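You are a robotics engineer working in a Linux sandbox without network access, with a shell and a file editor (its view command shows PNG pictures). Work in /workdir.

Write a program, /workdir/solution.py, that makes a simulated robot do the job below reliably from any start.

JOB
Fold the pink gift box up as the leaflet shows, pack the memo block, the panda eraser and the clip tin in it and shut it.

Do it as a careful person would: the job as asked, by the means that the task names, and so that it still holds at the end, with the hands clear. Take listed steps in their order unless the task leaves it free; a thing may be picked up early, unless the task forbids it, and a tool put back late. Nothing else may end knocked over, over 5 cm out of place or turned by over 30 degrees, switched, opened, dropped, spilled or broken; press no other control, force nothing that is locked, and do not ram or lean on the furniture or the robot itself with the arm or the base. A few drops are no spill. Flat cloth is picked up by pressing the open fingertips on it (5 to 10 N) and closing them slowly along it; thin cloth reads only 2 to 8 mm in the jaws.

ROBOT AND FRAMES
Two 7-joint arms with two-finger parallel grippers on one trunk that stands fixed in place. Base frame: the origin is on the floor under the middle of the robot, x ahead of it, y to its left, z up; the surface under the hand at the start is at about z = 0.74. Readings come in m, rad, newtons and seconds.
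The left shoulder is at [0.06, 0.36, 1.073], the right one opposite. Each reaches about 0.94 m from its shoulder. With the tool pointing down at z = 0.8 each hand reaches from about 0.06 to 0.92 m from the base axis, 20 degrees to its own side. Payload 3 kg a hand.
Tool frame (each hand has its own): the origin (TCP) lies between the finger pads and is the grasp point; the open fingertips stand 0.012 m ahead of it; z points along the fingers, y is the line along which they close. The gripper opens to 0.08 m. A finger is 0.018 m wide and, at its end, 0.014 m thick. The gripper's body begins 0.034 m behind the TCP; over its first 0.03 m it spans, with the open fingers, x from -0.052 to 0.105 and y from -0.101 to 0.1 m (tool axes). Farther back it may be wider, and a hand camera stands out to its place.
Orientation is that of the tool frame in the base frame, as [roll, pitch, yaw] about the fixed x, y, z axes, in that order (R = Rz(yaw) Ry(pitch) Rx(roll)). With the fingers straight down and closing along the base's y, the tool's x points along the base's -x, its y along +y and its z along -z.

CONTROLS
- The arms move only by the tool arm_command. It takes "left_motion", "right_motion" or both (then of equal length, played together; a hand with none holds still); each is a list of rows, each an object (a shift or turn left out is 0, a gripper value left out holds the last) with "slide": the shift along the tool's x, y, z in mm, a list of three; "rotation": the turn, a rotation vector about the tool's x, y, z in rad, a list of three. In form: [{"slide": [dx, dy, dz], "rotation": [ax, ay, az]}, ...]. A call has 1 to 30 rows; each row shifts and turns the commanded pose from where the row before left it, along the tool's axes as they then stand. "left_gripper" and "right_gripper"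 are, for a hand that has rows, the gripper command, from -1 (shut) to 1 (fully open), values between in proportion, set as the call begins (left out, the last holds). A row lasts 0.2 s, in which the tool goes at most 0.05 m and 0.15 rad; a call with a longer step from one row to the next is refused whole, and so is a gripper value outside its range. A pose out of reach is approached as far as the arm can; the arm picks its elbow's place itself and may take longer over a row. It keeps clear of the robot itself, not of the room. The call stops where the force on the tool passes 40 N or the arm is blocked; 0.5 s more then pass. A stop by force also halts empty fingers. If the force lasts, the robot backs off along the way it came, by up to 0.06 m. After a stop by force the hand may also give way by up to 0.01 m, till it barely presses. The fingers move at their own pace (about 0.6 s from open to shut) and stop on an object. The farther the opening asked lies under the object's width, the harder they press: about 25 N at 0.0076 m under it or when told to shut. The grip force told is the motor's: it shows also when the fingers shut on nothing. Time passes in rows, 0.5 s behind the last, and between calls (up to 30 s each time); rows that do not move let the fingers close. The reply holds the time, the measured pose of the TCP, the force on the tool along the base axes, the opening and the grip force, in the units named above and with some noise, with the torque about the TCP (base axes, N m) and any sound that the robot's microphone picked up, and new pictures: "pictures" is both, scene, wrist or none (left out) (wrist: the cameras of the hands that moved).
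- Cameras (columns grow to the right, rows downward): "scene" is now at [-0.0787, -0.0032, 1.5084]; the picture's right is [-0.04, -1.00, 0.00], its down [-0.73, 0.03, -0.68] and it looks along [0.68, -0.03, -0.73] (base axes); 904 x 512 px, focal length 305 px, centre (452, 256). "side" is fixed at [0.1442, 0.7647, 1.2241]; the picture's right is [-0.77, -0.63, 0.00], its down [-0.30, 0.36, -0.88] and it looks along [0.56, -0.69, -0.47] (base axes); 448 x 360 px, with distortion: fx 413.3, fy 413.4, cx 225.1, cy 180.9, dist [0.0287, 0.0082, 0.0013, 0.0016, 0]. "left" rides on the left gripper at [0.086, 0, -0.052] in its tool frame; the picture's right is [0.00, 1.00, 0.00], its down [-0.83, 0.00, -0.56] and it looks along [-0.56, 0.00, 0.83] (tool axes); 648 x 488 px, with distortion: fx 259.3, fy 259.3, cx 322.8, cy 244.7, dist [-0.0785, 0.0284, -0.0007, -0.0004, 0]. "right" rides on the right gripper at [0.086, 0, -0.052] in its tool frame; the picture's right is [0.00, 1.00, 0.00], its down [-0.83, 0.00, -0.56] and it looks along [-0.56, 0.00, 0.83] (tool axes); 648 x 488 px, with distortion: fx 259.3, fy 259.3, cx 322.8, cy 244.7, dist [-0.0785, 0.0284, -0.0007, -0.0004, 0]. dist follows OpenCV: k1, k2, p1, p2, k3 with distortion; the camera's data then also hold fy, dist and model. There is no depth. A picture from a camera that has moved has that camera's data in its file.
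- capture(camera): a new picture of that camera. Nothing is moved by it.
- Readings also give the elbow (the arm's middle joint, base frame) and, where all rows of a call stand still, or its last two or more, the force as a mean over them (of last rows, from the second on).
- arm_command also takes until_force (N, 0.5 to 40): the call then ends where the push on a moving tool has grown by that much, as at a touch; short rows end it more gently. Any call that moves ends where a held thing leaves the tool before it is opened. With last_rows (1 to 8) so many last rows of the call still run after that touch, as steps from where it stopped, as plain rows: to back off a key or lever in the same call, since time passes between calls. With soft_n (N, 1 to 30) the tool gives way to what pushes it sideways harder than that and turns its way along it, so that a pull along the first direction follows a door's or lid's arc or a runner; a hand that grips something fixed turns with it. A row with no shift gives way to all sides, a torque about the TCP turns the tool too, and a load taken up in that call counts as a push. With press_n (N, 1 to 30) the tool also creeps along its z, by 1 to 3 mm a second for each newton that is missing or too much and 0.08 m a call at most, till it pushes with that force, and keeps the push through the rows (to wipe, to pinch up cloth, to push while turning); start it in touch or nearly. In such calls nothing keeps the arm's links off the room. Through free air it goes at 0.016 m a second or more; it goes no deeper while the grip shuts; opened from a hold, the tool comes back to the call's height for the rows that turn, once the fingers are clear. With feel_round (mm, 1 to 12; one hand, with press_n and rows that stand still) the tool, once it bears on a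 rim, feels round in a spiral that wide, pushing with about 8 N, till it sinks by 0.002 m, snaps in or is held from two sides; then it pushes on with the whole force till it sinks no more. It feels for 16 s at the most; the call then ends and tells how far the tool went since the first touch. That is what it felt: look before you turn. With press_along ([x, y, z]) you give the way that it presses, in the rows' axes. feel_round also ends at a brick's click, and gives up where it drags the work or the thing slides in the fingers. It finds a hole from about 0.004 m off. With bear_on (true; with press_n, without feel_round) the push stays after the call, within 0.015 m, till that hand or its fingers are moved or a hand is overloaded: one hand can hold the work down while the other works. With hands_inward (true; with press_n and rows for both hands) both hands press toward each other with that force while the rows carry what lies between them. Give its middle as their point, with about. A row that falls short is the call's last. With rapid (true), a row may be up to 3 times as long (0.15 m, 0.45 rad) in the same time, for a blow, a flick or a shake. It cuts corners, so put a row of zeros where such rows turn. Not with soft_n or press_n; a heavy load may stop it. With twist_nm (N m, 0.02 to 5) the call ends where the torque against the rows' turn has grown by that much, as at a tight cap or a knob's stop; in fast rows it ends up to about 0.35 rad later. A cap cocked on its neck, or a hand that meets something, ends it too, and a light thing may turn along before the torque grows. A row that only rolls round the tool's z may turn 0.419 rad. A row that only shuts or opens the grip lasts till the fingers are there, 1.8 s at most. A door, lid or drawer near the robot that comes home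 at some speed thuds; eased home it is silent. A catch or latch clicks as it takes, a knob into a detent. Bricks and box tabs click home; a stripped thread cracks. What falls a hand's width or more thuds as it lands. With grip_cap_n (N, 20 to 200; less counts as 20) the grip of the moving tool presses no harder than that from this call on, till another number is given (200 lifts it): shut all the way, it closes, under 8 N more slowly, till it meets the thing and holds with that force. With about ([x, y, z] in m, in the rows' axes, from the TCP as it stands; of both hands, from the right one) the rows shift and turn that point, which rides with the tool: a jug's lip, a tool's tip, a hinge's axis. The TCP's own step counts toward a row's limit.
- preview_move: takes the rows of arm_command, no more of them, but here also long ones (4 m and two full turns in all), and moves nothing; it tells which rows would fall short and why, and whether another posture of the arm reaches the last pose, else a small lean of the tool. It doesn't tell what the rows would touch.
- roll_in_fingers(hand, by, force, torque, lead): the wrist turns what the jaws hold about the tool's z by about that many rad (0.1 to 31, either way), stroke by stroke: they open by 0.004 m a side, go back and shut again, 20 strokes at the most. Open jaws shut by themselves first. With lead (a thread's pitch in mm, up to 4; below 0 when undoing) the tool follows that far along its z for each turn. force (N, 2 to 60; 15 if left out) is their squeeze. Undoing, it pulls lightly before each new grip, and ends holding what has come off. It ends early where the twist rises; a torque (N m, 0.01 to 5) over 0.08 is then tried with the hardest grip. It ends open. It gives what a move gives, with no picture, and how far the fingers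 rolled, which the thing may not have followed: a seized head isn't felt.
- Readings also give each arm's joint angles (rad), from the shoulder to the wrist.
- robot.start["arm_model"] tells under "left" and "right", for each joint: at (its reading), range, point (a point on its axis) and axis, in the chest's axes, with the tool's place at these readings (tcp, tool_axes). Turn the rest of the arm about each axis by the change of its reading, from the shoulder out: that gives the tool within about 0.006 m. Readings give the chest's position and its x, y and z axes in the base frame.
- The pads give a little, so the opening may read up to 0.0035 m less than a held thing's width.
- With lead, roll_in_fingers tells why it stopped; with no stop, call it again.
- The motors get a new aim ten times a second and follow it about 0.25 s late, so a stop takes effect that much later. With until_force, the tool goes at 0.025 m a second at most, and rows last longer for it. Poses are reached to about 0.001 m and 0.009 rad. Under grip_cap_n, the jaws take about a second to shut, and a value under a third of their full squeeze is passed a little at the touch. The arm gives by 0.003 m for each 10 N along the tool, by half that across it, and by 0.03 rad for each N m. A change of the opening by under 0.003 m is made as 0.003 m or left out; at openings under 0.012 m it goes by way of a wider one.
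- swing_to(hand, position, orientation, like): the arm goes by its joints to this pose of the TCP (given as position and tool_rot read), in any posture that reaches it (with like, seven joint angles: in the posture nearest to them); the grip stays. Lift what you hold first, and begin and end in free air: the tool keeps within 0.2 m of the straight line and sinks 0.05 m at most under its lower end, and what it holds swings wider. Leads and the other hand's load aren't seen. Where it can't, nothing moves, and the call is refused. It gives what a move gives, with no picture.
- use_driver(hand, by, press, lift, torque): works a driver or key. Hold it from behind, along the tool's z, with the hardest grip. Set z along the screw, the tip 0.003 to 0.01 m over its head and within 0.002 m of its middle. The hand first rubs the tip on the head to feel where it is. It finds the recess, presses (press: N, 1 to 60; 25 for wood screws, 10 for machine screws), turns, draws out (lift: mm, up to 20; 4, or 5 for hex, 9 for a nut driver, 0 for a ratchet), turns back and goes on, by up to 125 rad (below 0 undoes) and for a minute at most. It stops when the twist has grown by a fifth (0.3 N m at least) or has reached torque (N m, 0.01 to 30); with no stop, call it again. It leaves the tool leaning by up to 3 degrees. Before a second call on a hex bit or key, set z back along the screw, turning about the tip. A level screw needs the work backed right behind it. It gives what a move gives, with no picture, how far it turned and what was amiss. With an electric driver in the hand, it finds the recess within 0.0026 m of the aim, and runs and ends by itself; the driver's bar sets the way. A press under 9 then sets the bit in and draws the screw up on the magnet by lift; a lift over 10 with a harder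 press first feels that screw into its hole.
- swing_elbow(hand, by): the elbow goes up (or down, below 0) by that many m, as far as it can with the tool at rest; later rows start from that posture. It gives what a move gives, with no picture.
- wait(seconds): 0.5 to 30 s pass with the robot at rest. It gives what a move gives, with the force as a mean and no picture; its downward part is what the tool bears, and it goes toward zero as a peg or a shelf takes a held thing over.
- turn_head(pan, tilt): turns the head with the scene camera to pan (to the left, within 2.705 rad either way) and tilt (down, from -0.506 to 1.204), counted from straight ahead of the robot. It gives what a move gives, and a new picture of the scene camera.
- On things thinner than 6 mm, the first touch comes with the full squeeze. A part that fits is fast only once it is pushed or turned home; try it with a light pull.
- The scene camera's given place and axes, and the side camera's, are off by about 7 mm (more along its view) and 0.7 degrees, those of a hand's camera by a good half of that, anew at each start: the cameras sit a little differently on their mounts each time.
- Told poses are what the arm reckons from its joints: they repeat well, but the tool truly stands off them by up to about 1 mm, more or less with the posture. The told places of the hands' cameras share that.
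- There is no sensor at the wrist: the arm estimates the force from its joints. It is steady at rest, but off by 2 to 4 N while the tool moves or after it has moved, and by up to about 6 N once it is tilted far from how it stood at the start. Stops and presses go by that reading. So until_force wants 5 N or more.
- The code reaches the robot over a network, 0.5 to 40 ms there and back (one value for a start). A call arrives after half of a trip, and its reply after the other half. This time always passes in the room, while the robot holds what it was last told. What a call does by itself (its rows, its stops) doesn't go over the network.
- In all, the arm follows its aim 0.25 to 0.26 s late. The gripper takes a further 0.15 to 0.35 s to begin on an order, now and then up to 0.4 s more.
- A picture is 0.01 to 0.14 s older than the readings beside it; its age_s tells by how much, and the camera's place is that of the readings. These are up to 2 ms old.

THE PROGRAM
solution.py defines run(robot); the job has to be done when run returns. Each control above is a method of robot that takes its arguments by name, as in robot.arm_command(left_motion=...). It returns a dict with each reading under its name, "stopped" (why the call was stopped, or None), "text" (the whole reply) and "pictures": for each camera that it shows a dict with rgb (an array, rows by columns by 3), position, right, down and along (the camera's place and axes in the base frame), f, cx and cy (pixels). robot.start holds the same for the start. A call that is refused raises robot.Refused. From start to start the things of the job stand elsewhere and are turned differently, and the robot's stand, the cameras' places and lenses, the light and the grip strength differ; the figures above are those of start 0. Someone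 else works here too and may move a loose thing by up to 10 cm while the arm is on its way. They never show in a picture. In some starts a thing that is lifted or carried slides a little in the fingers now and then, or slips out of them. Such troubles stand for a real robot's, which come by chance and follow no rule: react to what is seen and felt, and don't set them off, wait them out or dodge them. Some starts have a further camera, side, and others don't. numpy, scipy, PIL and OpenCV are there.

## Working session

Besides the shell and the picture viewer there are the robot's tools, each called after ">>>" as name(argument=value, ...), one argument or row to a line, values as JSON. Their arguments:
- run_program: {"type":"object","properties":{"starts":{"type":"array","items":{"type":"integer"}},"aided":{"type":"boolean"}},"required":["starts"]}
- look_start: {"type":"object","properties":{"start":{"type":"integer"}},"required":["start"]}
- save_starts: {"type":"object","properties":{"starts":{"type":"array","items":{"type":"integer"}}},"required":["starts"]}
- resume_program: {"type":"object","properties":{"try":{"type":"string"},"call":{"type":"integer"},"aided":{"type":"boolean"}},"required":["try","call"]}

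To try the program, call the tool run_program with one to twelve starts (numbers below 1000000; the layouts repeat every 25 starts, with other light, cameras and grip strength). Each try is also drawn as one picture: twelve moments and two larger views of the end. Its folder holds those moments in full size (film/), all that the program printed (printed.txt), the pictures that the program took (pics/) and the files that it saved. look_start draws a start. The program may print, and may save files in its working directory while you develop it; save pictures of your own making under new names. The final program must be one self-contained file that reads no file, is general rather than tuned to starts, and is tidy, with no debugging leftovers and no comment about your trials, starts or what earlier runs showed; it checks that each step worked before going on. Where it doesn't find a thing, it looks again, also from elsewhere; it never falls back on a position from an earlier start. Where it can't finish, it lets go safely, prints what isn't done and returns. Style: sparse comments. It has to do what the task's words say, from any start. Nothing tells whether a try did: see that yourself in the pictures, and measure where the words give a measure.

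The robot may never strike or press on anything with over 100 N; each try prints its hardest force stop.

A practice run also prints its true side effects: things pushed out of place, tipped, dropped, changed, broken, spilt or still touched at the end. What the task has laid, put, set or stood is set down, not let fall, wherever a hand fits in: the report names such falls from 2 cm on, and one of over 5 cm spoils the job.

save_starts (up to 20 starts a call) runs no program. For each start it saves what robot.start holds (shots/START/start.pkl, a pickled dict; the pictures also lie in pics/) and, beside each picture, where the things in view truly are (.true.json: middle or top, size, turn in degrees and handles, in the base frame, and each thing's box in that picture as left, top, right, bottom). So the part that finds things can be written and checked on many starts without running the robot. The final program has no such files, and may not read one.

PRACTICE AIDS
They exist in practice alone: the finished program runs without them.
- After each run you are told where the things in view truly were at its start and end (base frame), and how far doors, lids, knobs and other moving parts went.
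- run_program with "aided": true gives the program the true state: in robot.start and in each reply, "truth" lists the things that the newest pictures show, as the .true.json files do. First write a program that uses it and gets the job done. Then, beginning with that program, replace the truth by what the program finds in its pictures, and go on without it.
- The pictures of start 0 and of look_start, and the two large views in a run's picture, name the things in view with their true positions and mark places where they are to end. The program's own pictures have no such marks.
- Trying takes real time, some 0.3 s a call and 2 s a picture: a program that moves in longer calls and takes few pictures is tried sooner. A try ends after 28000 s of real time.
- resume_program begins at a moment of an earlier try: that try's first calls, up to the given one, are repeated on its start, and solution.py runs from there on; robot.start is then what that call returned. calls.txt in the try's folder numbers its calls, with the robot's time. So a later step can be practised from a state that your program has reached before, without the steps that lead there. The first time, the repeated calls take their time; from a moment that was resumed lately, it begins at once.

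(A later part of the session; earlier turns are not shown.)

```bash
cd /workdir; cat dev/core.py; cat dev/p.py; cat dev/r.sh; cat dev/final.sh; cat dev/main.py
```

```text
import contextlib
import copy
import re
from collections import namedtuple

import numpy as np
import cv2
from scipy.ndimage import map_coordinates
from scipy.spatial.transform import Rotation

HANDS = ("left", "right")
UP = np.array([0.0, 0.0, 1.0])
TIP = 11.7                      # fingertips ahead of the TCP; all lengths are in mm
FINGER = (8.7, 13.5)            # a fingertip's half width and its thickness
CARD = 3.0


def vec(*parts):
    return np.array(parts, float)


def turn(axis, degrees):
    return Rotation.from_rotvec(np.radians(degrees) * np.asarray(axis, float)).as_matrix()


def rx(degrees):
    return turn((1, 0, 0), degrees)


def ry(degrees):
    return turn((0, 1, 0), degrees)


def rz(degrees):
    return turn((0, 0, 1), degrees)


def sind(degrees):
    return np.sin(np.radians(degrees))


def cosd(degrees):
    return np.cos(np.radians(degrees))


ALONG = np.diag([-1.0, 1.0, -1.0])      # fingers down, closing along y
ACROSS = {"left": rz(-90) @ ALONG, "right": rz(90) @ ALONG}     # closing along x, camera outward


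class Failed(Exception):
    """The job can't go on."""


class Stuck(Exception):
    """A move ran into something or fell short."""


class Frame:
    """A place on the table and a heading."""

    def __init__(self, x, y, z, yaw):
        self.origin, self.yaw, self.axes = vec(x, y, z), yaw, rz(yaw)

    def out(self, point):
        return self.origin + self.axes @ np.asarray(point, float)

    def into(self, point):
        return self.axes.T @ (np.asarray(point, float) - self.origin)

    def distance(self, other):
        """About how far a point of the box lies from its place in the other frame."""
        return np.linalg.norm(self.origin - other.origin) + 2 * abs(self.yaw - other.yaw)


WORLD = Frame(0, 0, 0, 0)


class Arms:
    """Moves the hands through poses given in a frame."""

    def __init__(self, robot):
        self.robot = robot
        self.reply = robot.start
        self.aim = {hand: self.pose(hand) for hand in HANDS}
        self.bearing, self.sounds = set(), []

    def pose(self, hand):
        rot = Rotation.from_euler("xyz", self.reply[hand + "_tool_rot"]).as_matrix()
        return 1000 * vec(*self.reply[hand + "_position"]), rot

    def force(self, hand):
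        return vec(*self.reply[hand + "_force"])

    def opening(self, hand):
        return 1000 * self.reply[hand + "_gripper_width"]

    def note(self, reply):
        self.reply = reply
        self.sounds += re.findall(r"heard: (.*)", reply["text"])
        return reply

    def call(self, hand, rows, opening=None, **options):
        if opening is not None:
            options[hand + "_gripper"] = float(np.clip(opening / 40 - 1, -1, 1))
            options["grip_cap_n"] = 200 if opening else 24
        reply = self.note(self.robot.arm_command(**{hand + "_motion": rows}, **options))
        if re.search("passed its limit|was blocked|leant on", reply["text"]):
            self.settle(hand)
            raise Stuck(reply["stopped"] or "an arm met something")
        return reply

    def wait(self, seconds):
        self.note(self.robot.wait(seconds=seconds))

    def swing(self, hand, control, **options):
        with contextlib.suppress(self.robot.Refused):
            self.note(control(hand=hand, **options))
            self.settle(hand)

    def path(self, hand, frame, poses, step):
        """Cuts the way through the poses into pieces that fit in a row each."""
        start, rot = self.aim[hand]
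        path = []
        for point, axes in poses:
            end, goal = frame.out(point), frame.axes @ axes
            twist = Rotation.from_matrix(rot.T @ goal).as_rotvec()
            count = int(np.ceil(max(1, np.linalg.norm(end - start) / step, np.linalg.norm(twist) / 0.12)))
            path += [(start + (end - start) * s, rot @ Rotation.from_rotvec(twist * s).as_matrix())
                     for s in np.linspace(0, 1, count + 1)[1:]]
            start, rot = end, goal
        return path

    def rows(self, hand, path):
        rows = []
        for end, goal in path:
            start, rot = self.aim[hand]
            rows.append({"slide": (rot.T @ (end - start)).tolist(),
                         "rotation": Rotation.from_matrix(rot.T @ goal).as_rotvec().tolist()})
            self.aim[hand] = end, goal
        return rows

    def move(self, hand, frame, poses, step=35, carrying=False, slack=5, **options):
        """Returns False if a touch that was asked for, or the loss of a load, ended the move."""
        self.let_up(hand)
        path = self.path(hand, frame, poses, step)
        while path:
            reply = self.call(hand, self.rows(hand, path[:30]), **options)
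            why, done = reply["stopped"] or "", 30
            short = [1000 * float(metres) for metres in re.findall(r"short by ([\d.]+) m", reply["text"])]
            touched = "as much as was asked" in reply["text"]
            if why or short or touched:
                self.settle(hand)
            if "held thing" in why and not carrying:        # card that springs off the fingers
                done = min(int(re.search(r"in row (\d+)", reply["text"]).group(1)), len(path) - 1)
            elif why or touched:
                return False
            elif max(short, default=0) > slack:
                raise Stuck("a pose is out of reach")
            path = self.path(hand, WORLD, path[done:], 49)
        return True

    def settle(self, hand):
        self.aim[hand] = self.pose(hand)

    def grip(self, hand, opening):
        self.call(hand, [{}] * 4, opening)

    def bear_on(self, hand, newtons):
        self.bearing.add(hand)
        self.call(hand, [{}] * 8, press_n=newtons, bear_on=True, press_along=(self.aim[hand][1].T @ -UP).tolist())
        self.settle(hand)

    def let_up(self, hand):
        """Ends a lasting press. Its depth is part of the robot's aim, so the aim is taken anew."""
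        if hand in self.bearing:
            self.bearing.discard(hand)
            self.call(hand, [{"slide": (self.aim[hand][1].T @ UP * 25).tolist()}, {}])
            self.settle(hand)

STAGES=[('prepare',),('fold_sides',),('fold_ears',1),('fold_ears',-1),('raise_front',),('roll_front',),('fold_back',),('fold_wings',),('pack_all',),('shut',),('pack','clip tin'),('pack','panda eraser')]
RESUME=('072_start300009/state426.pkl',10,11)
def run(robot):
    j=DJob(robot); todo=STAGES[:10]
    if RESUME: j.restore('/workdir/runs/'+RESUME[0]); todo=STAGES[RESUME[1]:RESUME[2]]
    try:
        for s in todo: j.do(*s)
        say('all done t=%.0f'%j.spy.time)
    except (Failed,Stuck) as e: say('FAILED in',j.stage,e,'call',j.spy.n)
#!/bin/sh
# r.sh [state from to]
cd /workdir
if [ -n "$1" ]; then sed -i "s#^RESUME=.*#RESUME=('$1',$2,$3)#" dev/p.py; else sed -i "s#^RESUME=.*#RESUME=None#" dev/p.py; fi
sh build.sh
#!/bin/sh
cd /workdir/dev; cat core.py shape.py see.py job0.py fold.py pack.py job1.py main.py > ../solution.py; cd ..; python3 -m py_compile solution.py; python3 -m pyflakes solution.py 2>/dev/null; wc -l solution.py


def run(robot):
    job = Job(robot)
    steps = [
        ("laying the box out", job.prepare),
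        ("the side walls", job.fold_sides),
        ("the back ears", lambda: job.fold_ears(1)),
        ("the front ears", lambda: job.fold_ears(-1)),
        ("the front wall", job.raise_front),
        ("the tabs", job.roll_front),
        ("the back wall and the flap", job.fold_back),
        ("the wings", job.fold_wings),
        ("the packing", job.pack_all),
        ("shutting the lid", job.shut),
    ]
    for done, (_, step) in enumerate(steps):
        try:
            step()
        except (Failed, Stuck, robot.Refused) as trouble:
            job.let_go()
            print(f"Stopped: {trouble}. Not done: {', '.join(name for name, _ in steps[done:])}.")
            return
    print("The box is folded, packed and shut.")
```

```bash
cd /workdir; cat dev/shape.py; cat dev/see.py
```

```text
# The blank, in the box's frame: u away from the robot, v toward the lid, origin under the base's middle.
SIDE, END, WALL = 91.5, 81.6, 49.0      # the base's half sizes and the walls' height
EAR, ROLL, FRONT = 78.2, 6.8, 102.0     # the ears' creases; the wall top; front wall to inner wall's edge
LID, FLAP, WING, LID_SIDE, TAB = 153.0, 40.4, 38.0, 87.0, 3.2
TABLE, TRAY, TRAY_FLOOR = 740.0, (270, 120), 744.0
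U, V = vec(1, 0, 0), vec(0, 1, 0)
SIDES = {1: "far", -1: "near"}
ENDS = {1: "back", -1: "front"}


def both_halves(*half):
    return list(half) + [(-u, v) for u, v in reversed(half)]


def panels():
    """Each panel's parent, a point of its crease, the way out from the crease, and its outline."""
    rim, top = END + WALL, END + WALL + LID
    found = {
        "base": (None, None, None, both_halves((SIDE, -END), (SIDE, END))),
        "front": ("base", -END * V, -V, both_halves((SIDE, -rim), (SIDE, -END))),
        "top": ("front", -rim * V, -V, both_halves((87, -rim - ROLL), (87, -rim))),
        "inner": ("top", -(rim + ROLL) * V, -V, both_halves((87, -END - FRONT), (87, -rim - ROLL))),
        "back": ("base", END * V, V, both_halves((SIDE, END), (SIDE, rim))),
        "lid": ("back", rim * V, V, both_halves((LID_SIDE, rim), (LID_SIDE, top))),
        "flap": ("lid", top * V, V, both_halves((81.5, top), (69.5, top + FLAP))),
    }
    for s, side in SIDES.items():
        found[side] = ("base", s * SIDE * U, s * U,
                       [(s * u, v) for u, v in ((SIDE, -EAR), (SIDE + WALL, -EAR), (SIDE + WALL, EAR), (SIDE, EAR))])
        found[side + " wing"] = ("lid", s * LID_SIDE * U, s * U, [(s * u, v) for u, v in (
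            (87, 137), (100, 143), (112, 154.5), (122, 169.5), (127, 184), (127, 263), (87, 277.5))])
        for e, end in ENDS.items():
            found[f"{side} {end} ear"] = (side, e * EAR * V, e * V, [(s * u, e * v) for u, v in (
                (94, EAR), (139.5, EAR), (137, 124), (126, 136), (94, 136))])
    return found


PANELS = panels()
SLOTS = [[(s * 31.5, -75.5), (s * 69, -75.5), (s * 69, -71), (s * 31.5, -71)] for s in SIDES]


def folded(angles):
    """Each panel's rotation and shift in the box's frame."""
    places = {"base": (np.eye(3), np.zeros(3))}
    for name, (parent, point, out, _) in PANELS.items():
        if parent:
            pivot = point + UP * CARD / 2
            sine, cosine = sind(angles.get(name, 0)), cosd(angles.get(name, 0))
            rot = np.eye(3) + np.outer((cosine - 1) * out + sine * UP, out) + np.outer((cosine - 1) * UP - sine * out, UP)
            places[name] = places[parent][0] @ rot, places[parent][0] @ (pivot - rot @ pivot) + places[parent][1]
    return places


def within(outline, points):
    corners = vec(*outline)
    ways, offsets = np.roll(corners, -1, 0) - corners, points[:, None, :2] - corners
    sides = ways[:, 0] * offsets[..., 1] - ways[:, 1] * offsets[..., 0]
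    return (sides >= 0).all(1) | (sides <= 0).all(1)


def edge_points(spacing=5.0):
    """Points along the edges of the panels and slots: panel, place, way along, way out, and whether it is a cut."""
    found = []
    loops = [(name, panel[3], 1) for name, panel in PANELS.items()] + [("base", slot, -1) for slot in SLOTS]
    for name, outline, sense in loops:
        corners = np.c_[vec(*outline), np.zeros(len(outline))]
        for start, end in zip(corners, np.roll(corners, -1, 0)):
            length = np.linalg.norm(end - start)
            way = (end - start) / length
            out = np.cross(way, UP) * np.sign(np.cross(way, UP) @ (start - corners.mean(0))) * sense
            for s in np.arange(length % spacing / 2 + spacing / 2, length - 2, spacing):
                point = start + way * s
                if name == "inner" and out[1] < -0.9 and 33 < abs(point[0]) < 68:
                    point = point + TAB * out
                cut = sense < 0 or not any(within(panel[3], (point + 4 * out)[None]) for panel in PANELS.values())
                found.append((name, point, way, out, cut))
    return map(np.array, zip(*found))


EDGE_NAMES, EDGE_POINTS, EDGE_WAYS, EDGE_OUTS, EDGE_CUTS = edge_points()


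def placed(box, places, names, points):
    """Points of the flat blank, folded and put in the room."""
    out = np.empty_like(points)
    for name, (rot, shift) in places.items():
        own = names == name
        out[own] = points[own] @ rot.T + shift
    return box.origin + out @ box.axes.T


def sample(image, pixels):
    flat = pixels.reshape(-1, 2)
    return map_coordinates(image, [flat[:, 1], flat[:, 0]], order=1, mode="nearest").reshape(pixels.shape[:-1])


PINK = np.float32([1, -1.7, 0.7])       # weights of the log colours; blind to warm or cool light


class View:
    """A picture with its camera. A mount is the camera's error: a shift (mm) and a turn (degrees) in its axes."""

    def __init__(self, camera, picture, mount):
        self.camera, self.picture, self.mount = camera, picture, mount
        rgb = cv2.GaussianBlur(picture["rgb"].astype(np.float32), (0, 0), 0.7) + 4
        self.size = vec(*rgb.shape[1::-1])
        if camera in HANDS:
            self.size[1] = picture["cy"] + 0.32 * picture["f"]      # the fingers begin here
        pinkness = np.log(rgb) @ PINK
        cloth = (rgb[..., 1] >= np.percentile(rgb[..., 1], 60)) & (rgb.max(2) < 254)
        cloth &= pinkness <= np.percentile(pinkness[cloth], 30) + 0.12
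        rgb /= np.median(rgb[cloth], axis=0)
        red, green, blue = np.moveaxis(rgb, 2, 0)
        self.warm, self.cool, self.light = np.log(red / green), np.log(blue / green), np.log(green)
        self.redness, self.pinkness = red - green, np.log(rgb) @ PINK - 0.17

    def moved(self, mounts):
        other = copy.copy(self)
        other.mount = mounts.get(self.camera, self.mount)
        return other

    def pose(self, mount=None):
        mount = self.mount if mount is None else mount
        axes = np.array([self.picture[key] for key in ("right", "down", "along")], float).T
        return 1000 * vec(*self.picture["position"]) + axes @ mount[:3], axes @ turn(mount[3:], 1)

    def project(self, points, mount=None):
        position, axes = self.pose(mount)
        local = (points - position) @ axes
        x, y = np.clip(local[..., :2] / np.maximum(local[..., 2:], 1e-6), -3, 3).T
        k1, k2, p1, p2, k3 = self.picture.get("dist", np.zeros(5))
        r2 = x * x + y * y
        radial = 1 + r2 * (k1 + r2 * (k2 + r2 * k3))
        x, y = (x * radial + 2 * p1 * x * y + p2 * (r2 + 2 * x * x), y * radial + p1 * (r2 + 2 * y * y) + 2 * p2 * x * y)
        f = self.picture["f"]
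        return np.array([f * x + self.picture["cx"] - 0.5, self.picture.get("fy", f) * y + self.picture["cy"] - 0.5]).T

    def inside(self, pixels, margin=0):
        return ((pixels >= margin) & (pixels <= self.size - 1 - margin)).all(-1)

    def plan(self, image, xs, ys, z):
        """The image laid out on a level plane (rows along x), and where the camera sees that plane."""
        grid = np.stack([*np.meshgrid(xs, ys, indexing="ij"), np.full((len(xs), len(ys)), z)], -1)
        pixels = self.project(grid).astype(np.float32)
        flat = cv2.remap(image.astype(np.float32), pixels[..., 0], pixels[..., 1], cv2.INTER_LINEAR)
        return flat, self.inside(pixels)

    def shadow(self, points, z):
        """Where the camera's rays through the points meet a level plane."""
        position = self.pose()[0]
        return position + (points - position) * (z - position[2]) / (points[:, 2:] - position[2])

    def outline(self, box, angles, reach, among=True):
        """Pairs the model's edges that show with the nearest step from pink to not pink."""
        places = folded(angles)
        eyes = {name: rot.T @ (box.into(self.pose()[0]) - shift) for name, (rot, shift) in places.items()}
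        eye = np.array([eyes[name] for name in EDGE_NAMES])
        points = EDGE_POINTS + CARD * UP * (eye[:, 2:] > 0)
        ray = (eye - points) / np.linalg.norm(eye - points, axis=1, keepdims=True)

        def seen(points):
            return self.project(placed(box, places, EDGE_NAMES, points))

        def met(points, beyond):
            """Whether the ray through each point meets another panel, up to so many times the point's distance."""
            spots, meets = placed(Frame(0, 0, 0, 0), places, EDGE_NAMES, points), np.zeros(len(points), bool)
            for name, (rot, shift) in places.items():
                way = (spots - shift) @ rot - eyes[name]
                part = (CARD / 2 - eyes[name][2]) / (way[:, 2] + 1e-9)
                meets |= (part > 0) & (part < beyond) & (EDGE_NAMES != name) & within(
                    PANELS[name][3], eyes[name] + way * part[:, None])
            return meets

        pixels = seen(points)
        normal = (seen(points + EDGE_WAYS) - pixels) @ vec((0, 1), (-1, 0))
        normal /= np.linalg.norm(normal, axis=1, keepdims=True) + 1e-9
        normal *= np.sign(np.sum(normal * (pixels - seen(points - 5 * EDGE_OUTS)), 1, keepdims=True))
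        wide = np.sum(normal * (pixels - seen(points - 25 * EDGE_OUTS)), 1) > 4
        free = ~met(points + 2.5 * EDGE_OUTS, 9) & ~met(points + 7 * EDGE_OUTS, 9) & (EDGE_CUTS | (EDGE_NAMES != "base"))
        cut = EDGE_CUTS & (np.sum(ray * EDGE_OUTS, 1) > 0.55)
        keep = np.flatnonzero(among & (free | cut) & wide & ~met(points - 3 * EDGE_OUTS, 0.99) & self.inside(pixels, 6))
        steps = np.arange(-reach - 3, reach + 3.1, 0.5)
        lines = pixels[keep, None] + normal[keep, None] * steps[:, None]
        redness, pink = sample(self.redness, lines), sample(self.pinkness, lines)
        fall = redness[:, 4:-8] - redness[:, 8:-4]
        fall = fall * (pink[:, :-12] > 0) * (np.minimum(pink[:, 12:], pink[:, 9:-3]) < 0.03)
        best = np.argmax(fall * (1 - 0.4 * np.abs(steps[6:-6]) / reach), 1)
        near = np.abs(np.arange(fall.shape[1]) - best[:, None]) <= 3
        weight = np.maximum(fall - 0.5 * fall[np.arange(len(best)), best][:, None], 0) * near
        offset = (weight * steps[6:-6]).sum(1) / (weight.sum(1) + 1e-9)
        found = fall.max(1, initial=0) > 0.035
        use = keep[found]
        return EDGE_NAMES[use], points[use], normal[use], pixels[use] + normal[use] * offset[found, None], len(keep)


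class Fit:
    """The box's place, and the angles and mounts left free, that lay its outline on the pictures."""

    def __init__(self, views, box, angles, loose=None, calibrate=(), reaches=(14, 8, 4, 3)):
        loose = loose or {}
        mounts = {view.camera: view.mount for view in views if view.camera in calibrate}
        start = np.r_[box.origin[:2], box.yaw, [angles.get(name, 0) for name in loose], *mounts.values()]
        spread = np.r_[60, 60, 20, list(loose.values()), [4, 4, 4, 0.4, 0.4, 0.4] * len(mounts)]

        def unpack(x):
            own = x[3 + len(loose):].reshape(-1, 6)
            return Frame(x[0], x[1], TABLE, x[2]), {**angles, **dict(zip(loose, x[3:]))}, dict(zip(mounts, own))

        def misses(x):
            frame, bends, own = unpack(x)
            places = folded(bends)
            return np.concatenate([
                np.sum(normal * (view.project(placed(frame, places, names, points), own.get(view.camera)) - goal), 1)
                for view, (names, points, normal, goal, _) in zip(views, pairs)])

        x = start.copy()
        for reach in reaches:
            self.box, self.angles, self.mounts = unpack(x)
            pairs = [view.moved(self.mounts).outline(self.box, self.angles, reach) for view in views]
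            miss = misses(x)
            slopes = np.array([(misses(x + 0.05 * e) - miss) / 0.05 for e in np.eye(len(x))]).T
            change = np.zeros(len(x))
            for scale in (reach / 2, reach / 3, reach / 4, reach / 5):
                weight = 1 / (1 + ((miss + slopes @ change) / scale) ** 2) ** 2
                stiffness = slopes.T * weight @ slopes + np.diag(spread ** -2.0)
                change = np.linalg.solve(stiffness, (start - x) / spread ** 2 - slopes.T * weight @ miss)
            x += change
        self.box, self.angles, self.mounts = unpack(x)
        self.pairs, self.miss = pairs, misses(x)
        self.doubt = np.sqrt(np.diag(np.linalg.inv(stiffness)))
        self.matched = np.sum(np.abs(self.miss) < 1.5)
        self.share = self.matched / max(1, sum(pair[4] for pair in pairs))
        self.good = self.matched >= 30 and self.share >= 0.45 and self.doubt[:2].max() < 1.8


def family(name):
    return [name] + [kin for child, panel in PANELS.items() if panel[0] == name for kin in family(child)]


def measure(view, box, angles, ranges):
    """Fits the box to a view, trying each of the named panels over its whole range."""
    def support(name, angle):
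        trial = {**angles, name: angle}
        names, points, normal, goal, count = view.outline(box, trial, 2, np.isin(EDGE_NAMES, family(name)))
        return len(names) - 0.4 * count - 0.03 * abs(angle - angles.get(name, 0))

    loose = {name: 5 for name, panel in PANELS.items() if name in angles or name in ranges or panel[0] in angles}
    fit = Fit([view], box, angles, loose)
    box, angles = fit.box, dict(fit.angles)
    for name, (low, high) in ranges.items():
        angles[name] = max([angles[name], *range(low, high + 1, 3)], key=lambda angle: support(name, angle))
    return Fit([view], box, angles, loose, reaches=(6, 4, 3))


def match(views, evidence, shape, around, span, cell, yaws, z, ring=20):
    """Slides and turns a shape over a level plane. Returns how well it covers the evidence (at most 1), and where.

    evidence(view) is an image from -1 to 1; shape(yaw) gives convex outlines about the origin."""
    half = int((max(np.abs(part).max() for part in shape(0)) * 1.45 + ring) / cell)
    xs, ys = (middle + cell * np.arange(-half - span // cell, half + span // cell + 1) for middle in around[:2])
    plan = np.zeros((len(xs), len(ys)), np.float32)
    for view in reversed(views):
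        flat, seen = view.plan(evidence(view), xs, ys, z)
        plan[seen] = flat[seen]
    disc = cv2.getStructuringElement(cv2.MORPH_ELLIPSE, (2 * int(ring / cell) + 1,) * 2)
    best = (-1, None)
    for yaw in yaws:
        mask = np.zeros((2 * half + 1,) * 2, np.uint8)
        for part in shape(yaw):
            cv2.fillConvexPoly(mask, cv2.convexHull(np.round(8 * (part[:, 1::-1] / cell + half)).astype(np.int32)), 1, shift=3)
        border = cv2.dilate(mask, disc) - mask
        pattern = (mask / mask.sum() - border / border.sum()) / 2
        _, score, _, (j, i) = cv2.minMaxLoc(cv2.matchTemplate(plan, pattern.astype(np.float32), cv2.TM_CCORR))
        if score > best[0]:
            best = score, Frame(xs[i + half], ys[j + half], TABLE, yaw)
    return best


def soft(image, width=0.08):
    return np.clip(image / width, -1, 1)


def block(length, width, height=0):
    return np.array([(x * length / 2, y * width / 2, z * height / 2) for x in (-1, 1) for y in (-1, 1) for z in (-1, 1)])


def search_box(views, near, angles, span, swing):
    def shape(yaw):
        parts = [(np.c_[vec(*PANELS[name][3]), np.full(len(PANELS[name][3]), CARD)] @ rot.T + shift) @ rz(yaw).T
                 for name, (rot, shift) in folded(angles).items()]
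        return [views[0].shadow(near.origin + part, TABLE + CARD) - near.origin for part in parts]

    return match(views, lambda view: soft(view.pinkness), shape, near.origin, span, 5,
                 near.yaw + np.arange(-swing, swing + 1, 3), TABLE + CARD)


def search_tray(views, around, span):
    return match(views, lambda view: soft(np.minimum(view.cool - view.warm - 0.2, -view.light - 0.2)),
                 lambda yaw: [block(*TRAY) @ rz(yaw).T], around, span, 4, range(-90, 90, 3), TABLE + 9)


def search_edge(view, box):
    """The x of the table's front edge, where the bright cloth ends, or None."""
    xs, ys = np.arange(250, box.origin[0] + 20, 2.0), box.origin[1] + np.arange(-450, 400, 4.0)
    (light, seen), pinkness = view.plan(view.light, xs, ys, TABLE), view.plan(view.pinkness, xs, ys, TABLE)[0]
    bare = seen & (pinkness < 0)
    votes = (bare[6:] & bare[:-6] & (light[6:] > -0.4) & (light[6:] - light[:-6] > 0.15)).sum(1)
    if votes.max(initial=0) < 20:
        return None
    last = np.flatnonzero(votes >= 0.7 * votes.max())[-1]
    return xs[last + 1]


def yellow(view):
    return np.minimum(-view.cool - 0.28, 0.25 - np.abs(view.warm))


def teal(view):
    return -view.warm - np.abs(view.cool) - 0.17


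def white(view):
    """White that is brighter than its surroundings, as a thing on the cloth is within its own shadow."""
    around = cv2.GaussianBlur(view.light, (0, 0), 3000 / (view.pose()[0][2] - TABLE))
    return np.minimum(np.minimum(view.light - around - 0.02, view.light + 0.9), 0.24 - np.hypot(view.warm, view.cool))


# The corners of what shows in its colour, the turn that leaves it the same, the score that counts as found,
# and its place and turn in the box.
Item = namedtuple("Item", "corners period colour enough place")
DISC = np.array([(24.5 * cosd(a), 24.5 * sind(a), z) for a in range(0, 360, 15) for z in (-9, 9)])
ITEMS = {
    "memo block": Item(block(50, 50, 18), 90, yellow, 0.6, (36, 16, 0)),
    "clip tin": Item(DISC, 1, teal, 0.5, (-36, 16, 0)),
    "panda eraser": Item(block(50, 28) + 8 * UP, 180, white, 0.6, (0, -35, 90)),
}


def search_item(view, item, around, span, floor):
    """How well the item's best place fits, and that place."""
    gaps = 9 if view.pose()[0][2] < TABLE + 200 else 5
    image = cv2.morphologyEx(soft(item.colour(view)), cv2.MORPH_CLOSE, np.ones((gaps, gaps), np.uint8))
    z, found = floor + 9, Frame(around[0], around[1], TABLE, 0)

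    def shape(yaw):
        middle = vec(*found.origin[:2], z)
        return [view.shadow(middle + item.corners @ rz(yaw).T, z) - middle]

    for reach, cell, step in ((span, 2.5, 10), (10, 1, 5), (4, 0.5, 1)):
        yaws = np.arange(0, item.period, step) if step > 1 else found.yaw + np.arange(-4, 5)
        score, found = match([view], lambda _: image, shape, found.origin, reach, cell, yaws, z, ring=7)
    return score, found
```

```bash
cd /workdir; cat dev/job0.py; cat dev/dbg.py; cat build.sh; cat dev/t28.py; cat dev/lib.py; cat dev/lg.sh
```

```text
LEFT, RIGHT = ACROSS["left"], ACROSS["right"]
OTHER = {"left": "right", "right": "left"}
LOOKOUT = {"left": (vec(0, 70, 200), LEFT), "right": (vec(0, -120, 200), RIGHT)}
OVER_LID = vec(0, 280, 200), LEFT
OVER_ALL = vec(0, 240, 300), LEFT
HIGH_UP = vec(0, -100, 300), RIGHT
BESIDE = vec(-60, 20, 260), ALONG
AT_FRONT = vec(0, -190, 170), rx(20) @ RIGHT
NEAREST = 552                           # the least x of the box that leaves both arms room
ELBOW_OUT = [0.58, 1.0, 0.4, 1.2, -0.25, 0.6, -0.68]
SHOULDER, REACH = vec(60, -360), 780    # the right shoulder, and how far that hand reaches upright


class Worker:
    """Keeps track of the box, and moves the hands in its frame."""

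    def __init__(self, robot):
        self.robot, self.arms = robot, Arms(robot)
        self.mounts = {camera: np.zeros(6) for camera in ("scene", *HANDS)}
        self.box, self.angles = Frame(600, 100, TABLE, 0), {}
        self.goal = self.tray = self.edge = None

    def go(self, hand, *poses, **options):
        return self.arms.move(hand, self.box, poses, **options)

    def where(self, hand):
        return self.box.into(self.arms.pose(hand)[0])

    def above(self, hand, height):
        point, rot = self.arms.aim[hand]
        point = self.box.into(point)
        return vec(point[0], point[1], max(height, point[2])), self.box.axes.T @ rot

    def visit(self, hand, point, axes, height=110, slack=5, **options):
        """Goes up, over and down to a pose."""
        self.arms.let_up(hand)
        over = vec(point[0], point[1], max(height, point[2]))
        self.go(hand, self.above(hand, height), (over, axes), (point, axes), slack=np.inf, **options)
        if np.linalg.norm(self.where(hand) - point) > 2.5:
            self.arms.settle(hand)
            self.go(hand, (point, axes), slack=slack)

    def park(self, hand, point, axes):
        self.visit(hand, point, axes, height=min(point[2], 230), slack=np.inf, opening=80)

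    def elbows_out(self):
        """Turns the forearms away from each other, with the hands at rest."""
        reply, (point, axes) = self.arms.reply, self.arms.pose("left")
        wrist, elbow = (joint[:2] - SHOULDER * (1, -1) for joint in (point - 250 * axes[:, 2], 1000 * vec(*reply["left_elbow"])))
        if np.linalg.det([wrist, elbow]) < -12 * np.linalg.norm(wrist):
            self.arms.swing("left", self.robot.swing_elbow, by=0.1)
        if reply["right_joint angles"][2] < 0.3 or reply["right_joint angles"][4] > 0.2:
            self.arms.swing("right", self.robot.swing_to, position=reply["right_position"],
                            orientation=reply["right_tool_rot"], like=ELBOW_OUT)

    def retreat(self):
        for hand in sorted(HANDS, key=self.arms.bearing.__contains__) * 2:
            with contextlib.suppress(Stuck):
                self.arms.let_up(hand)
                self.go(hand, self.above(hand, 150), step=15, slack=np.inf)

    def persist(self, act, check, complaint, tries=4):
        """Does a step till a look shows that it is done."""
        for attempt in range(tries):
            try:
                act(attempt)
            except Stuck:
                self.retreat()
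            try:
                if check():
                    return
            except Stuck:
                self.retreat()
        raise Failed(complaint)

    def view(self, camera):
        return View(camera, self.robot.capture(camera=camera)["pictures"][camera], self.mounts[camera])

    def view_from(self, hand, point, axes):
        self.park(hand, point, axes)
        self.arms.wait(0.5)
        return self.view(hand)

    def fit(self, view, angles, ranges):
        fits = [measure(view, self.box, angles, ranges)]
        if fits[0].share < 0.62:
            rough = self.box
            for span, swing in ((140, 36), (40, 9)):
                rough = search_box([view], rough, angles, span, swing)[1]
            fits.append(measure(view, rough, angles, ranges))
        return max(fits, key=lambda fit: fit.good * fit.share)

    def look(self, hand, ranges=None, pose=None, guesses=({},)):
        """Brings the box's place and angles up to date. Returns how far it had moved."""
        point, axes = pose or LOOKOUT[hand]
        for aside in ((0, 0, 0), (-40, 0, 50), (30, 0, 110)):
            view = self.view_from(hand, point + aside, axes)
            fit = max((self.fit(view, {**self.angles, **guess}, ranges or {}) for guess in guesses),
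                      key=lambda fit: fit.matched * fit.share)
            if fit.good:
                moved = fit.box.distance(self.box)
                self.box = fit.box
                self.angles = {name: angle for name, angle in fit.angles.items() if name in self.angles or abs(angle) > 3}
                return moved
        raise Failed("the box can't be made out")

    def angle(self, name):
        return self.angles.get(name, 0)

    def least(self, names):
        return min(map(self.angle, names))

    def touch(self, hand, point, axes, opening):
        """Lowers the fingertips on the card. Returns whether they met it at the point's height."""
        self.visit(hand, vec(point[0], point[1], TIP + WALL + 12), axes, opening=opening)
        if self.go(hand, (point + UP * (TIP + 8), axes), step=5, until_force=9):
            self.go(hand, (point + UP * (TIP - 6), axes), step=2.5, until_force=6)
        return abs(self.where(hand)[2] - point[2] - TIP) < 7

    def secure(self, hand, point, axes, ranges=None, pose=None, newtons=24, opening=80):
        """One hand holds the card down, and the other looks whether it still lies where it was."""
        other = OTHER[hand]
        pose = pose or LOOKOUT[other]
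        for _ in range(3):
            if self.box.distance(self.goal) > 60:
                self.fetch()
            held = hand in self.arms.bearing and np.linalg.norm((self.where(hand) - point)[:2]) < 10
            if not held:
                self.park(other, *pose)
                if hand == "right":
                    self.visit(hand, vec(point[0], point[1], 120), axes, opening=opening)
                    self.elbows_out()
                held = self.touch(hand, point, axes, opening)
                if held:
                    self.arms.bear_on(hand, newtons)
            if self.look(other, ranges, pose) < 14 and held:
                return
            self.park(hand, *LOOKOUT[hand])
        raise Stuck("the box doesn't stay put")

    def find_blank(self):
        views = [View(camera, self.robot.start["pictures"][camera], self.mounts[camera]) for camera in (*HANDS, "scene")]
        for lookout in ((480, 150), (600, 300), (480, 0), None):
            score, self.box = search_box(views, Frame(600, 100, TABLE, 0), {}, 400, 90)
            if score > 0.5:
                return views
            if lookout:
                self.arms.move("left", WORLD, [(vec(*lookout, TABLE + 340), ALONG)], slack=np.inf)
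                views = [self.view("left"), self.view("scene")]
        raise Failed("the flat box isn't to be seen")

    def find_tray(self, views):
        rough = search_tray(sorted(views, key=lambda view: view.camera != "right"), (600, -150), 400)[1]
        for x, y in (rough.origin[:2], (600, -200), (650, -380), (720, -120)):
            lookout = vec(x - 60, min(y, self.box.origin[1] - 260), TABLE + 270)
            self.arms.move("right", WORLD, [(lookout, ALONG)], slack=np.inf)
            self.arms.wait(0.5)
            score, self.tray = search_tray([self.view("right")], (x, y), 200)
            if score > 0.4:
                return
        raise Failed("the tray isn't to be seen")

    def find_edge(self):
        square = rz(-self.box.yaw)
        self.park("right", square @ vec(-30, -260, 220), square @ RIGHT)
        for u, v, height in ((0, 70, 200), (-60, 0, 280), (-100, 60, 330)):
            self.edge = search_edge(self.view_from("left", vec(u, v, height), square @ LEFT), self.box)
            if self.edge:
                return
        raise Failed("the table's edge isn't to be seen")

    def tray_reach(self):
        return self.tray.origin[1] + (block(*TRAY) @ self.tray.axes.T)[:, 1].max()

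    def calibrate(self):
        """Finds how the hand cameras sit on their mounts, from turned views of the flat box."""
        poses = {"left": ((0, 70, 200, -90), (-10, 80, 260, 0), (40, 160, 230, -115)),
                 "right": ((-10, -120, 260, 0), (20, -130, 170, 115), (0, -120, 200, 90))}
        for _ in range(3):
            back = rz(-self.box.yaw / 2)
            views = [self.view_from(hand, back @ pose[:3], back @ back @ rz(pose[3]) @ ALONG)
                     for hand in HANDS for pose in poses[hand]]
            box = search_box(views[:1], self.box, {}, 40, 9)[1]
            for count in (1, 3, 6):
                fit = Fit(views[:count], box, {}, calibrate=HANDS, reaches=(14, 10, 6, 4, 3))
                box = fit.box
            if all(Fit([view.moved(fit.mounts)], box, {}, reaches=(3,)).share > 0.55 for view in views):
                self.box = box
                self.mounts.update(fit.mounts)
                return
            self.box = search_box(views[::-1], self.box, {}, 160, 45)[1]
        raise Failed("the views of the box don't agree")

    def lay_out(self):
        """Drags the flat box under two fingertips till it lies about square where both hands reach it."""
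        def drag(attempt):
            way, swing = self.goal.origin - self.box.origin, self.goal.yaw - self.box.yaw
            way = way + V * np.clip((7 * (abs(swing) - 8) - np.linalg.norm(way)) / 2, 0, 80)     # it turns only while it slides
            if not self.touch("left", vec(0, 30, CARD), LEFT, 80):
                return
            grip = self.where("left")
            count = int(max(14, np.linalg.norm(way) / 2.5))      # slowly, so that it slides evenly
            frames = [Frame(*(self.box.origin + 1.1 * way * s), self.box.yaw + np.clip(1.3 * swing, -45, 45) * s ** 1.5)
                      for s in np.r_[0, 0, np.linspace(0, 1, count)]]
            try:
                self.arms.move("left", WORLD, [(frame.out(grip), frame.axes @ LEFT) for frame in frames], press_n=10)
            finally:
                self.arms.bearing.add("left")
                point, axes = self.arms.pose("left")
                turned = np.degrees(Rotation.from_matrix(axes @ (self.box.axes @ LEFT).T).as_rotvec()[2])
                slid = (point - self.box.out(grip)) * (1, 1, 0)
                self.box = Frame(*(self.box.origin + 0.85 * slid), self.box.yaw + 0.55 * turned)

        def lies_well():
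            self.look("left")
            near_edge = vec(-SIDE - WALL, 55, 0)
            way = self.goal.out(near_edge) - self.box.out(near_edge)
            return abs(way[0]) < 18 and abs(self.goal.origin[1] - self.box.origin[1]) < 22 and abs(self.box.yaw) < 13

        aside = np.minimum(self.goal.origin, self.box.origin) + (-30, -260, 220)
        self.park("right", self.box.into(aside), rz(-self.box.yaw) @ RIGHT)
        if not lies_well():
            self.persist(drag, lies_well, "the box won't slide into reach", tries=8)

    def shift(self):
        """Slides the box to its goal by a wall that stands."""
        if self.angle("inner") > 60:
            hand, grasp, thickness = "right", (vec(0, -EAR, 28 + TIP), ALONG), 10
        else:
            hand, grasp, thickness = "left", (vec(SIDE, 0, 24 + TIP), LEFT), CARD

        def slide(attempt):
            self.visit(hand, grasp[0] + 35 * UP, grasp[1], opening=36)
            if self.go(hand, grasp, step=5, until_force=8):
                try:
                    self.arms.grip(hand, 0)
                    if -3 < self.arms.opening(hand) - thickness < 6:
                        self.box = self.goal
                        self.go(hand, grasp, step=12)
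                finally:
                    self.arms.grip(hand, 36)

        def arrived():
            self.look(hand)
            return self.box.distance(self.goal) < 12

        if self.box.distance(self.goal) > 12:
            self.park(OTHER[hand], *(OVER_LID if hand == "right" else (vec(0, -220, 200), RIGHT)))
            self.persist(slide, arrived, "the box won't slide")

    def fetch(self):
        if self.angle("far") > 70:
            self.shift()
        else:
            self.lay_out()

np.set_printoptions(precision=1,suppress=True,linewidth=200)
import pickle, time as _t
LOG=open('log.txt','w'); JNT=open('joints.txt','w')
def log(*a): print(*a,file=LOG,flush=True)
def say(*a): print(*a); log(*a)
def tname(n):
    n=n.replace('far ','right ').replace('near ','left ')
    return {'far':'right side','near':'left side','front':'front wall','back':'back wall','top':'wall top','inner':'inner wall','flap':'lid flap','right wing':'right lid wing','left wing':'left lid wing'}.get(n,n)
class Spy:
    def __init__(s,robot):
        s.r=robot; s.start=robot.start; s.Refused=robot.Refused; s.T={}; s.last={}; s.n=0; s.hard=0; s.seen=set(); s.job=None; s.upd(robot.start); s.time=0
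    def upd(s,r):
        s.now={t['name'].replace('pink gift box ',''):t for t in r.get('truth') or []}
        s.T.update(s.now); s.time=r.get('time',s.__dict__.get('time',0))
    def changed(s,n,v):
        if abs(s.last.get(n,0)-v)<0.7: return False
        s.last[n]=v; return True
    def angles(s):
        return ' '.join(''.join(w[0] for w in n.split())+'=%.0f'%t['now'] for n,t in s.now.items() if 'now' in t and s.changed(n,t['now']))+''.join(' %s@%s t%s'%(n.split()[1],(vec(*t['centre'])*1000).astype(int),t['tilt']) for n,t in s.now.items() if n in ITEMS and s.changed(n,500*sum(t['centre'])+t['tilt']/5))
    def __getattr__(s,name):
        def call(**a):
            r=getattr(s.r,name)(**a); s.n+=1; s.upd(r)
            if 'left_joint angles' in r: print(s.n,*r['left_joint angles'],*r['right_joint angles'],file=JNT,flush=True)
            if name!='arm_command': log(s.n,name,a.get('camera',''),s.angles(),*re.findall('heard.*',r.get('text',''))); return r
            if 'passed its limit' in r['text']:
                s.hard+=1; say('HARD at call',s.n)
                if s.hard>6: raise SystemExit('hard stops')
            extra=' '.join(l for l in r['text'].split('\n') if not l.startswith(('time','chest','head pan','stops so')) and 'joints allow' not in l and 'still pressing' not in l and 'mean force' not in l and l.split(':')[0] not in s.start)
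            if 'as much as was asked' in extra: extra='TOUCH'
            elif extra in s.seen: extra=extra[:25]
            s.seen.add(extra)
            F=s.job.box; b=s.now.get('pink gift box')
            for h in HANDS:
                if h+'_motion' in a:
                    q=1000*vec(*r[h+'_position']); Q=Rotation.from_euler('xyz',r[h+'_tool_rot']).as_matrix(); p,R=s.job.arms.aim[h]; e=F.axes.T@(q-p); ea=np.degrees(Rotation.from_matrix(R.T@Q).magnitude())
                    log(s.n,h[0],F.into(q).round(1),'e%s'%e if abs(e).max()>1.5 else '','ea%.0f'%ea if ea>1.5 else '','F',(F.axes.T@vec(*r[h+'_force'])).round().astype(int),'w%.0f'%(1000*r[h+'_gripper_width'])+('/%.0fN'%r[h+'_gripper_force'] if r[h+'_gripper_force']>2 else ''),'|o%.0f'%np.linalg.norm(r[HANDS[h=='left']+'_force']),b and F.into(vec(*b['centre'])*1000).round().astype(int),b and '%.0f'%(b['yaw']-F.yaw),b and b['tilt'] or '',s.angles(),extra[:260])
            return r
        return call
    def true_frame(s):
        K={'pink gift box':(0,0),'right side':(91.5,0),'left side':(-91.5,0),'front wall':(0,-81.6),'back wall':(0,81.6)}
        g=lambda n:abs(s.now[n]['now'])<1 if n in s.now else False
        if g('back wall'): K['lid']=(0,130.6)
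        if g('back wall') and g('lid'): K['lid flap']=(0,283.6)
        if g('front wall'): K['wall top']=(0,-130.5)
        P=[(K[n],(t.get('pivot') or t['centre'])[:2]) for n,t in s.now.items() if n in K]
        if len(P)<2: return None
        a=np.array([p[0] for p in P],float); b=1000*np.array([p[1] for p in P])
        a0,b0=a.mean(0),b.mean(0); za=(a-a0)@[1,1j]; zb=(b-b0)@[1,1j]; yaw=np.degrees(np.angle((zb*za.conj()).sum()))
        return Frame(*(b0-rz(yaw)[:2,:2]@a0),740,yaw)
class DJob(Job):
    def __init__(s,robot):
        s.spy=Spy(robot); s.spy.job=s; super().__init__(s.spy); s.k=0
    def view(s,camera):
        v=super().view(camera); s.k+=1; t=s.spy.true_frame()
        pic={k:x for k,x in v.picture.items() if k!='rgb'}; pic['png']=cv2.imencode('.png',v.picture['rgb'])[1]
        pickle.dump(dict(camera=camera,pic=pic,mount=v.mount,box=(*s.box.origin,s.box.yaw),angles=s.angles,true=t and (*t.origin,t.yaw),truth=s.spy.now,call=s.spy.n,stage=getattr(s,'stage',''),mounts=s.mounts),open('v%03d.pkl'%s.k,'wb'))
        return v
    def fit(s,view,angles,loose):
        f=super().fit(view,angles,loose); loose=loose or [n for n in ('back','lid') if n in angles]; t=s.spy.true_frame()
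        log('FIT v%d'%s.k,view.camera,'good' if f.good else 'BAD',f.matched,'%.2f'%f.share,'at',f.box.origin[:2],'%.1f'%f.box.yaw,'doubt',f.doubt[:3],t and 'err %s %.1f'%(t.into(f.box.origin)[:2],f.box.yaw-t.yaw),' '.join('%s=%.0f(%s)'%(n,f.angles[n],s.spy.now.get(tname(n),{}).get('now')) for n in loose))
        return f
    def sight(s,view,name,around,span):
        p=super().sight(view,name,around,span); t=s.spy.now.get(name)
        log('ITEM v%d'%s.k,name,p and p.origin[:2],t and 'true %s z%.0f tilt %s'%(vec(*t['centre'][:2])*1000,t['centre'][2]*1000,t['tilt']),p and t and 'dyaw %.0f'%((p.yaw-t['yaw']+45)%90-45)); return p
    def calibrate(s):
        super().calibrate(); t=s.spy.true_frame()
        log('CAL',s.mounts['left'].round(2).tolist(),s.mounts['right'].round(2).tolist(),t and 'err %s %.1f'%(t.into(s.box.origin)[:2],s.box.yaw-t.yaw))
    def do(s,name,*a):
        s.stage=name; log('STAGE',name,a,'call',s.spy.n,'t=%.0f'%s.spy.time); getattr(s,name)(*a); log('DONE',name,'edge',s.edge,'goal',s.goal.origin[:2],'tray',s.tray_reach())
        pickle.dump(dict(box=(*s.box.origin,s.box.yaw),angles=s.angles,mounts=s.mounts,edge=s.edge,tray=s.tray and (*s.tray.origin,s.tray.yaw),goal=s.goal and (*s.goal.origin,s.goal.yaw),bearing=s.arms.bearing,items={k:(*p.origin,p.yaw) for k,p in s.items.items()}),open('state%03d.pkl'%s.spy.n,'wb'))
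    def retreat(s):
        import sys
        say('RETREAT',repr(sys.exc_info()[1])[:90],'call',s.spy.n); super().retreat()
    def restore(s,path):
        d=pickle.load(open(path,'rb')); s.box=Frame(*d['box']); s.angles=d['angles']; s.mounts=d['mounts']; s.edge=d['edge']; s.tray=Frame(*d['tray']); s.goal=Frame(*d['goal'])
        s.arms.bearing=set(d['bearing']); s.items={k:Frame(*p) for k,p in d['items'].items()}; s.spy.n=int(path[-7:-4])
cd /workdir; cat dev/core.py dev/shape.py dev/see.py dev/job0.py dev/fold.py dev/pack.py dev/job1.py dev/dbg.py dev/p.py > solution.py; python3 -m py_compile solution.py
exec(open('/workdir/dev/lib.py').read())
def search_tray2(views, around, span):
    def blue(view): return soft(np.minimum(view.cool - view.warm - 0.2, -view.light - 0.2))
    def shape(yaw): return [block(*TRAY) @ rz(yaw).T]
    rough = match(views, blue, shape, around, span, 4, range(-90, 90, 3), TABLE + 9)[1]
    return match(views, blue, shape, rough.origin, 6, 1.5, rough.yaw + np.arange(-3, 4), TABLE + 9)
for f in sorted(glob.glob('/workdir/runs/069*/v*.pkl')+glob.glob('/workdir/runs/073*/v*.pkl')):
    d=pickle.load(open(f,'rb'))
    if d['camera']!='right' or d['stage'] not in('pack_all','pack') or 'blue present tray' not in d['truth']: continue
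    d=load(f.split('/')[-2],int(f[-7:-4])); t=d['truth']['blue present tray']; c=vec(*t['centre'])*1000
    if d['view'].pose()[0][2]<TABLE+200: continue
    t0=time.time(); s,p=search_tray2([d['view']],c,120); T=Frame(*c[:2],740,t['yaw'])
    print(f.split('/')[-2],f[-7:-4],'%.2f'%s,T.into(p.origin)[:2],'%.0f'%((p.yaw-t['yaw']+90)%180-90),'%.1fs'%(time.time()-t0))
import pickle,json,glob,time
for f in ('core','shape','see'): exec(open(f'/workdir/dev/{f}.py').read())
np.set_printoptions(precision=2,suppress=True,linewidth=200)
def shot(n):
    s=pickle.load(open(f'/workdir/shots/{n}/start.pkl','rb')); T={}
    for f in glob.glob(f'/workdir/shots/{n}/pics/*.true.json'): T.update({t['name']:t for t in json.load(open(f))['things']})
    return s,T
def draw(view,fit,k=0,sc=1):
    im=cv2.resize(view.picture['rgb'][...,::-1].copy(),None,fx=sc,fy=sc,interpolation=cv2.INTER_CUBIC)
    v=view.moved(fit.mounts)
    for g in v.project(placed(fit.box,folded(fit.angles),EDGE_NAMES,EDGE_POINTS+1.5*UP)): cv2.circle(im,tuple(np.round((g+.5)*sc-.5).astype(int).tolist()),1,(255,0,0),-1)
    o=sum(len(p[0]) for p in fit.pairs[:k])
    for g,e in zip(fit.pairs[k][3],fit.miss[o:]): cv2.circle(im,tuple(np.round((g+.5)*sc-.5).astype(int).tolist()),2,(0,255,0) if abs(e)<1.5 else (0,0,255),-1)
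    return cv2.rotate(im,cv2.ROTATE_180)
def load(run,k):
    d=pickle.load(open(glob.glob(f'/workdir/runs/*{run}*/v{k:03d}.pkl')[0],'rb')); p=dict(d['pic']); p['rgb']=cv2.imdecode(p.pop('png'),1)
    d['view']=View(d['camera'],p,d['mount']); d['box']=Frame(*d['box']); d['true']=d['true'] and Frame(*d['true']); return d
def sheet(ims,cols):
    while len(ims)%cols: ims.append(ims[0]*0)
    cv2.imwrite('/workdir/pics/a.png',np.vstack([np.hstack(ims[i:i+cols]) for i in range(0,len(ims),cols)]))
#!/bin/sh
# lg.sh run from to [width]
awk -v a=$2 -v b=$3 '{ if ($1 ~ /^[0-9]+$/) n=$1; if (n>=a && n<=b && $2!="capture" && !($2=="wait" && NF==2)) print }' /workdir/runs/*$1/log.txt | sed 's/  */ /g; s/\[ /[/g; s/ \]/]/g; s/(the readings.*//' | cut -c1-${4:-170}
```

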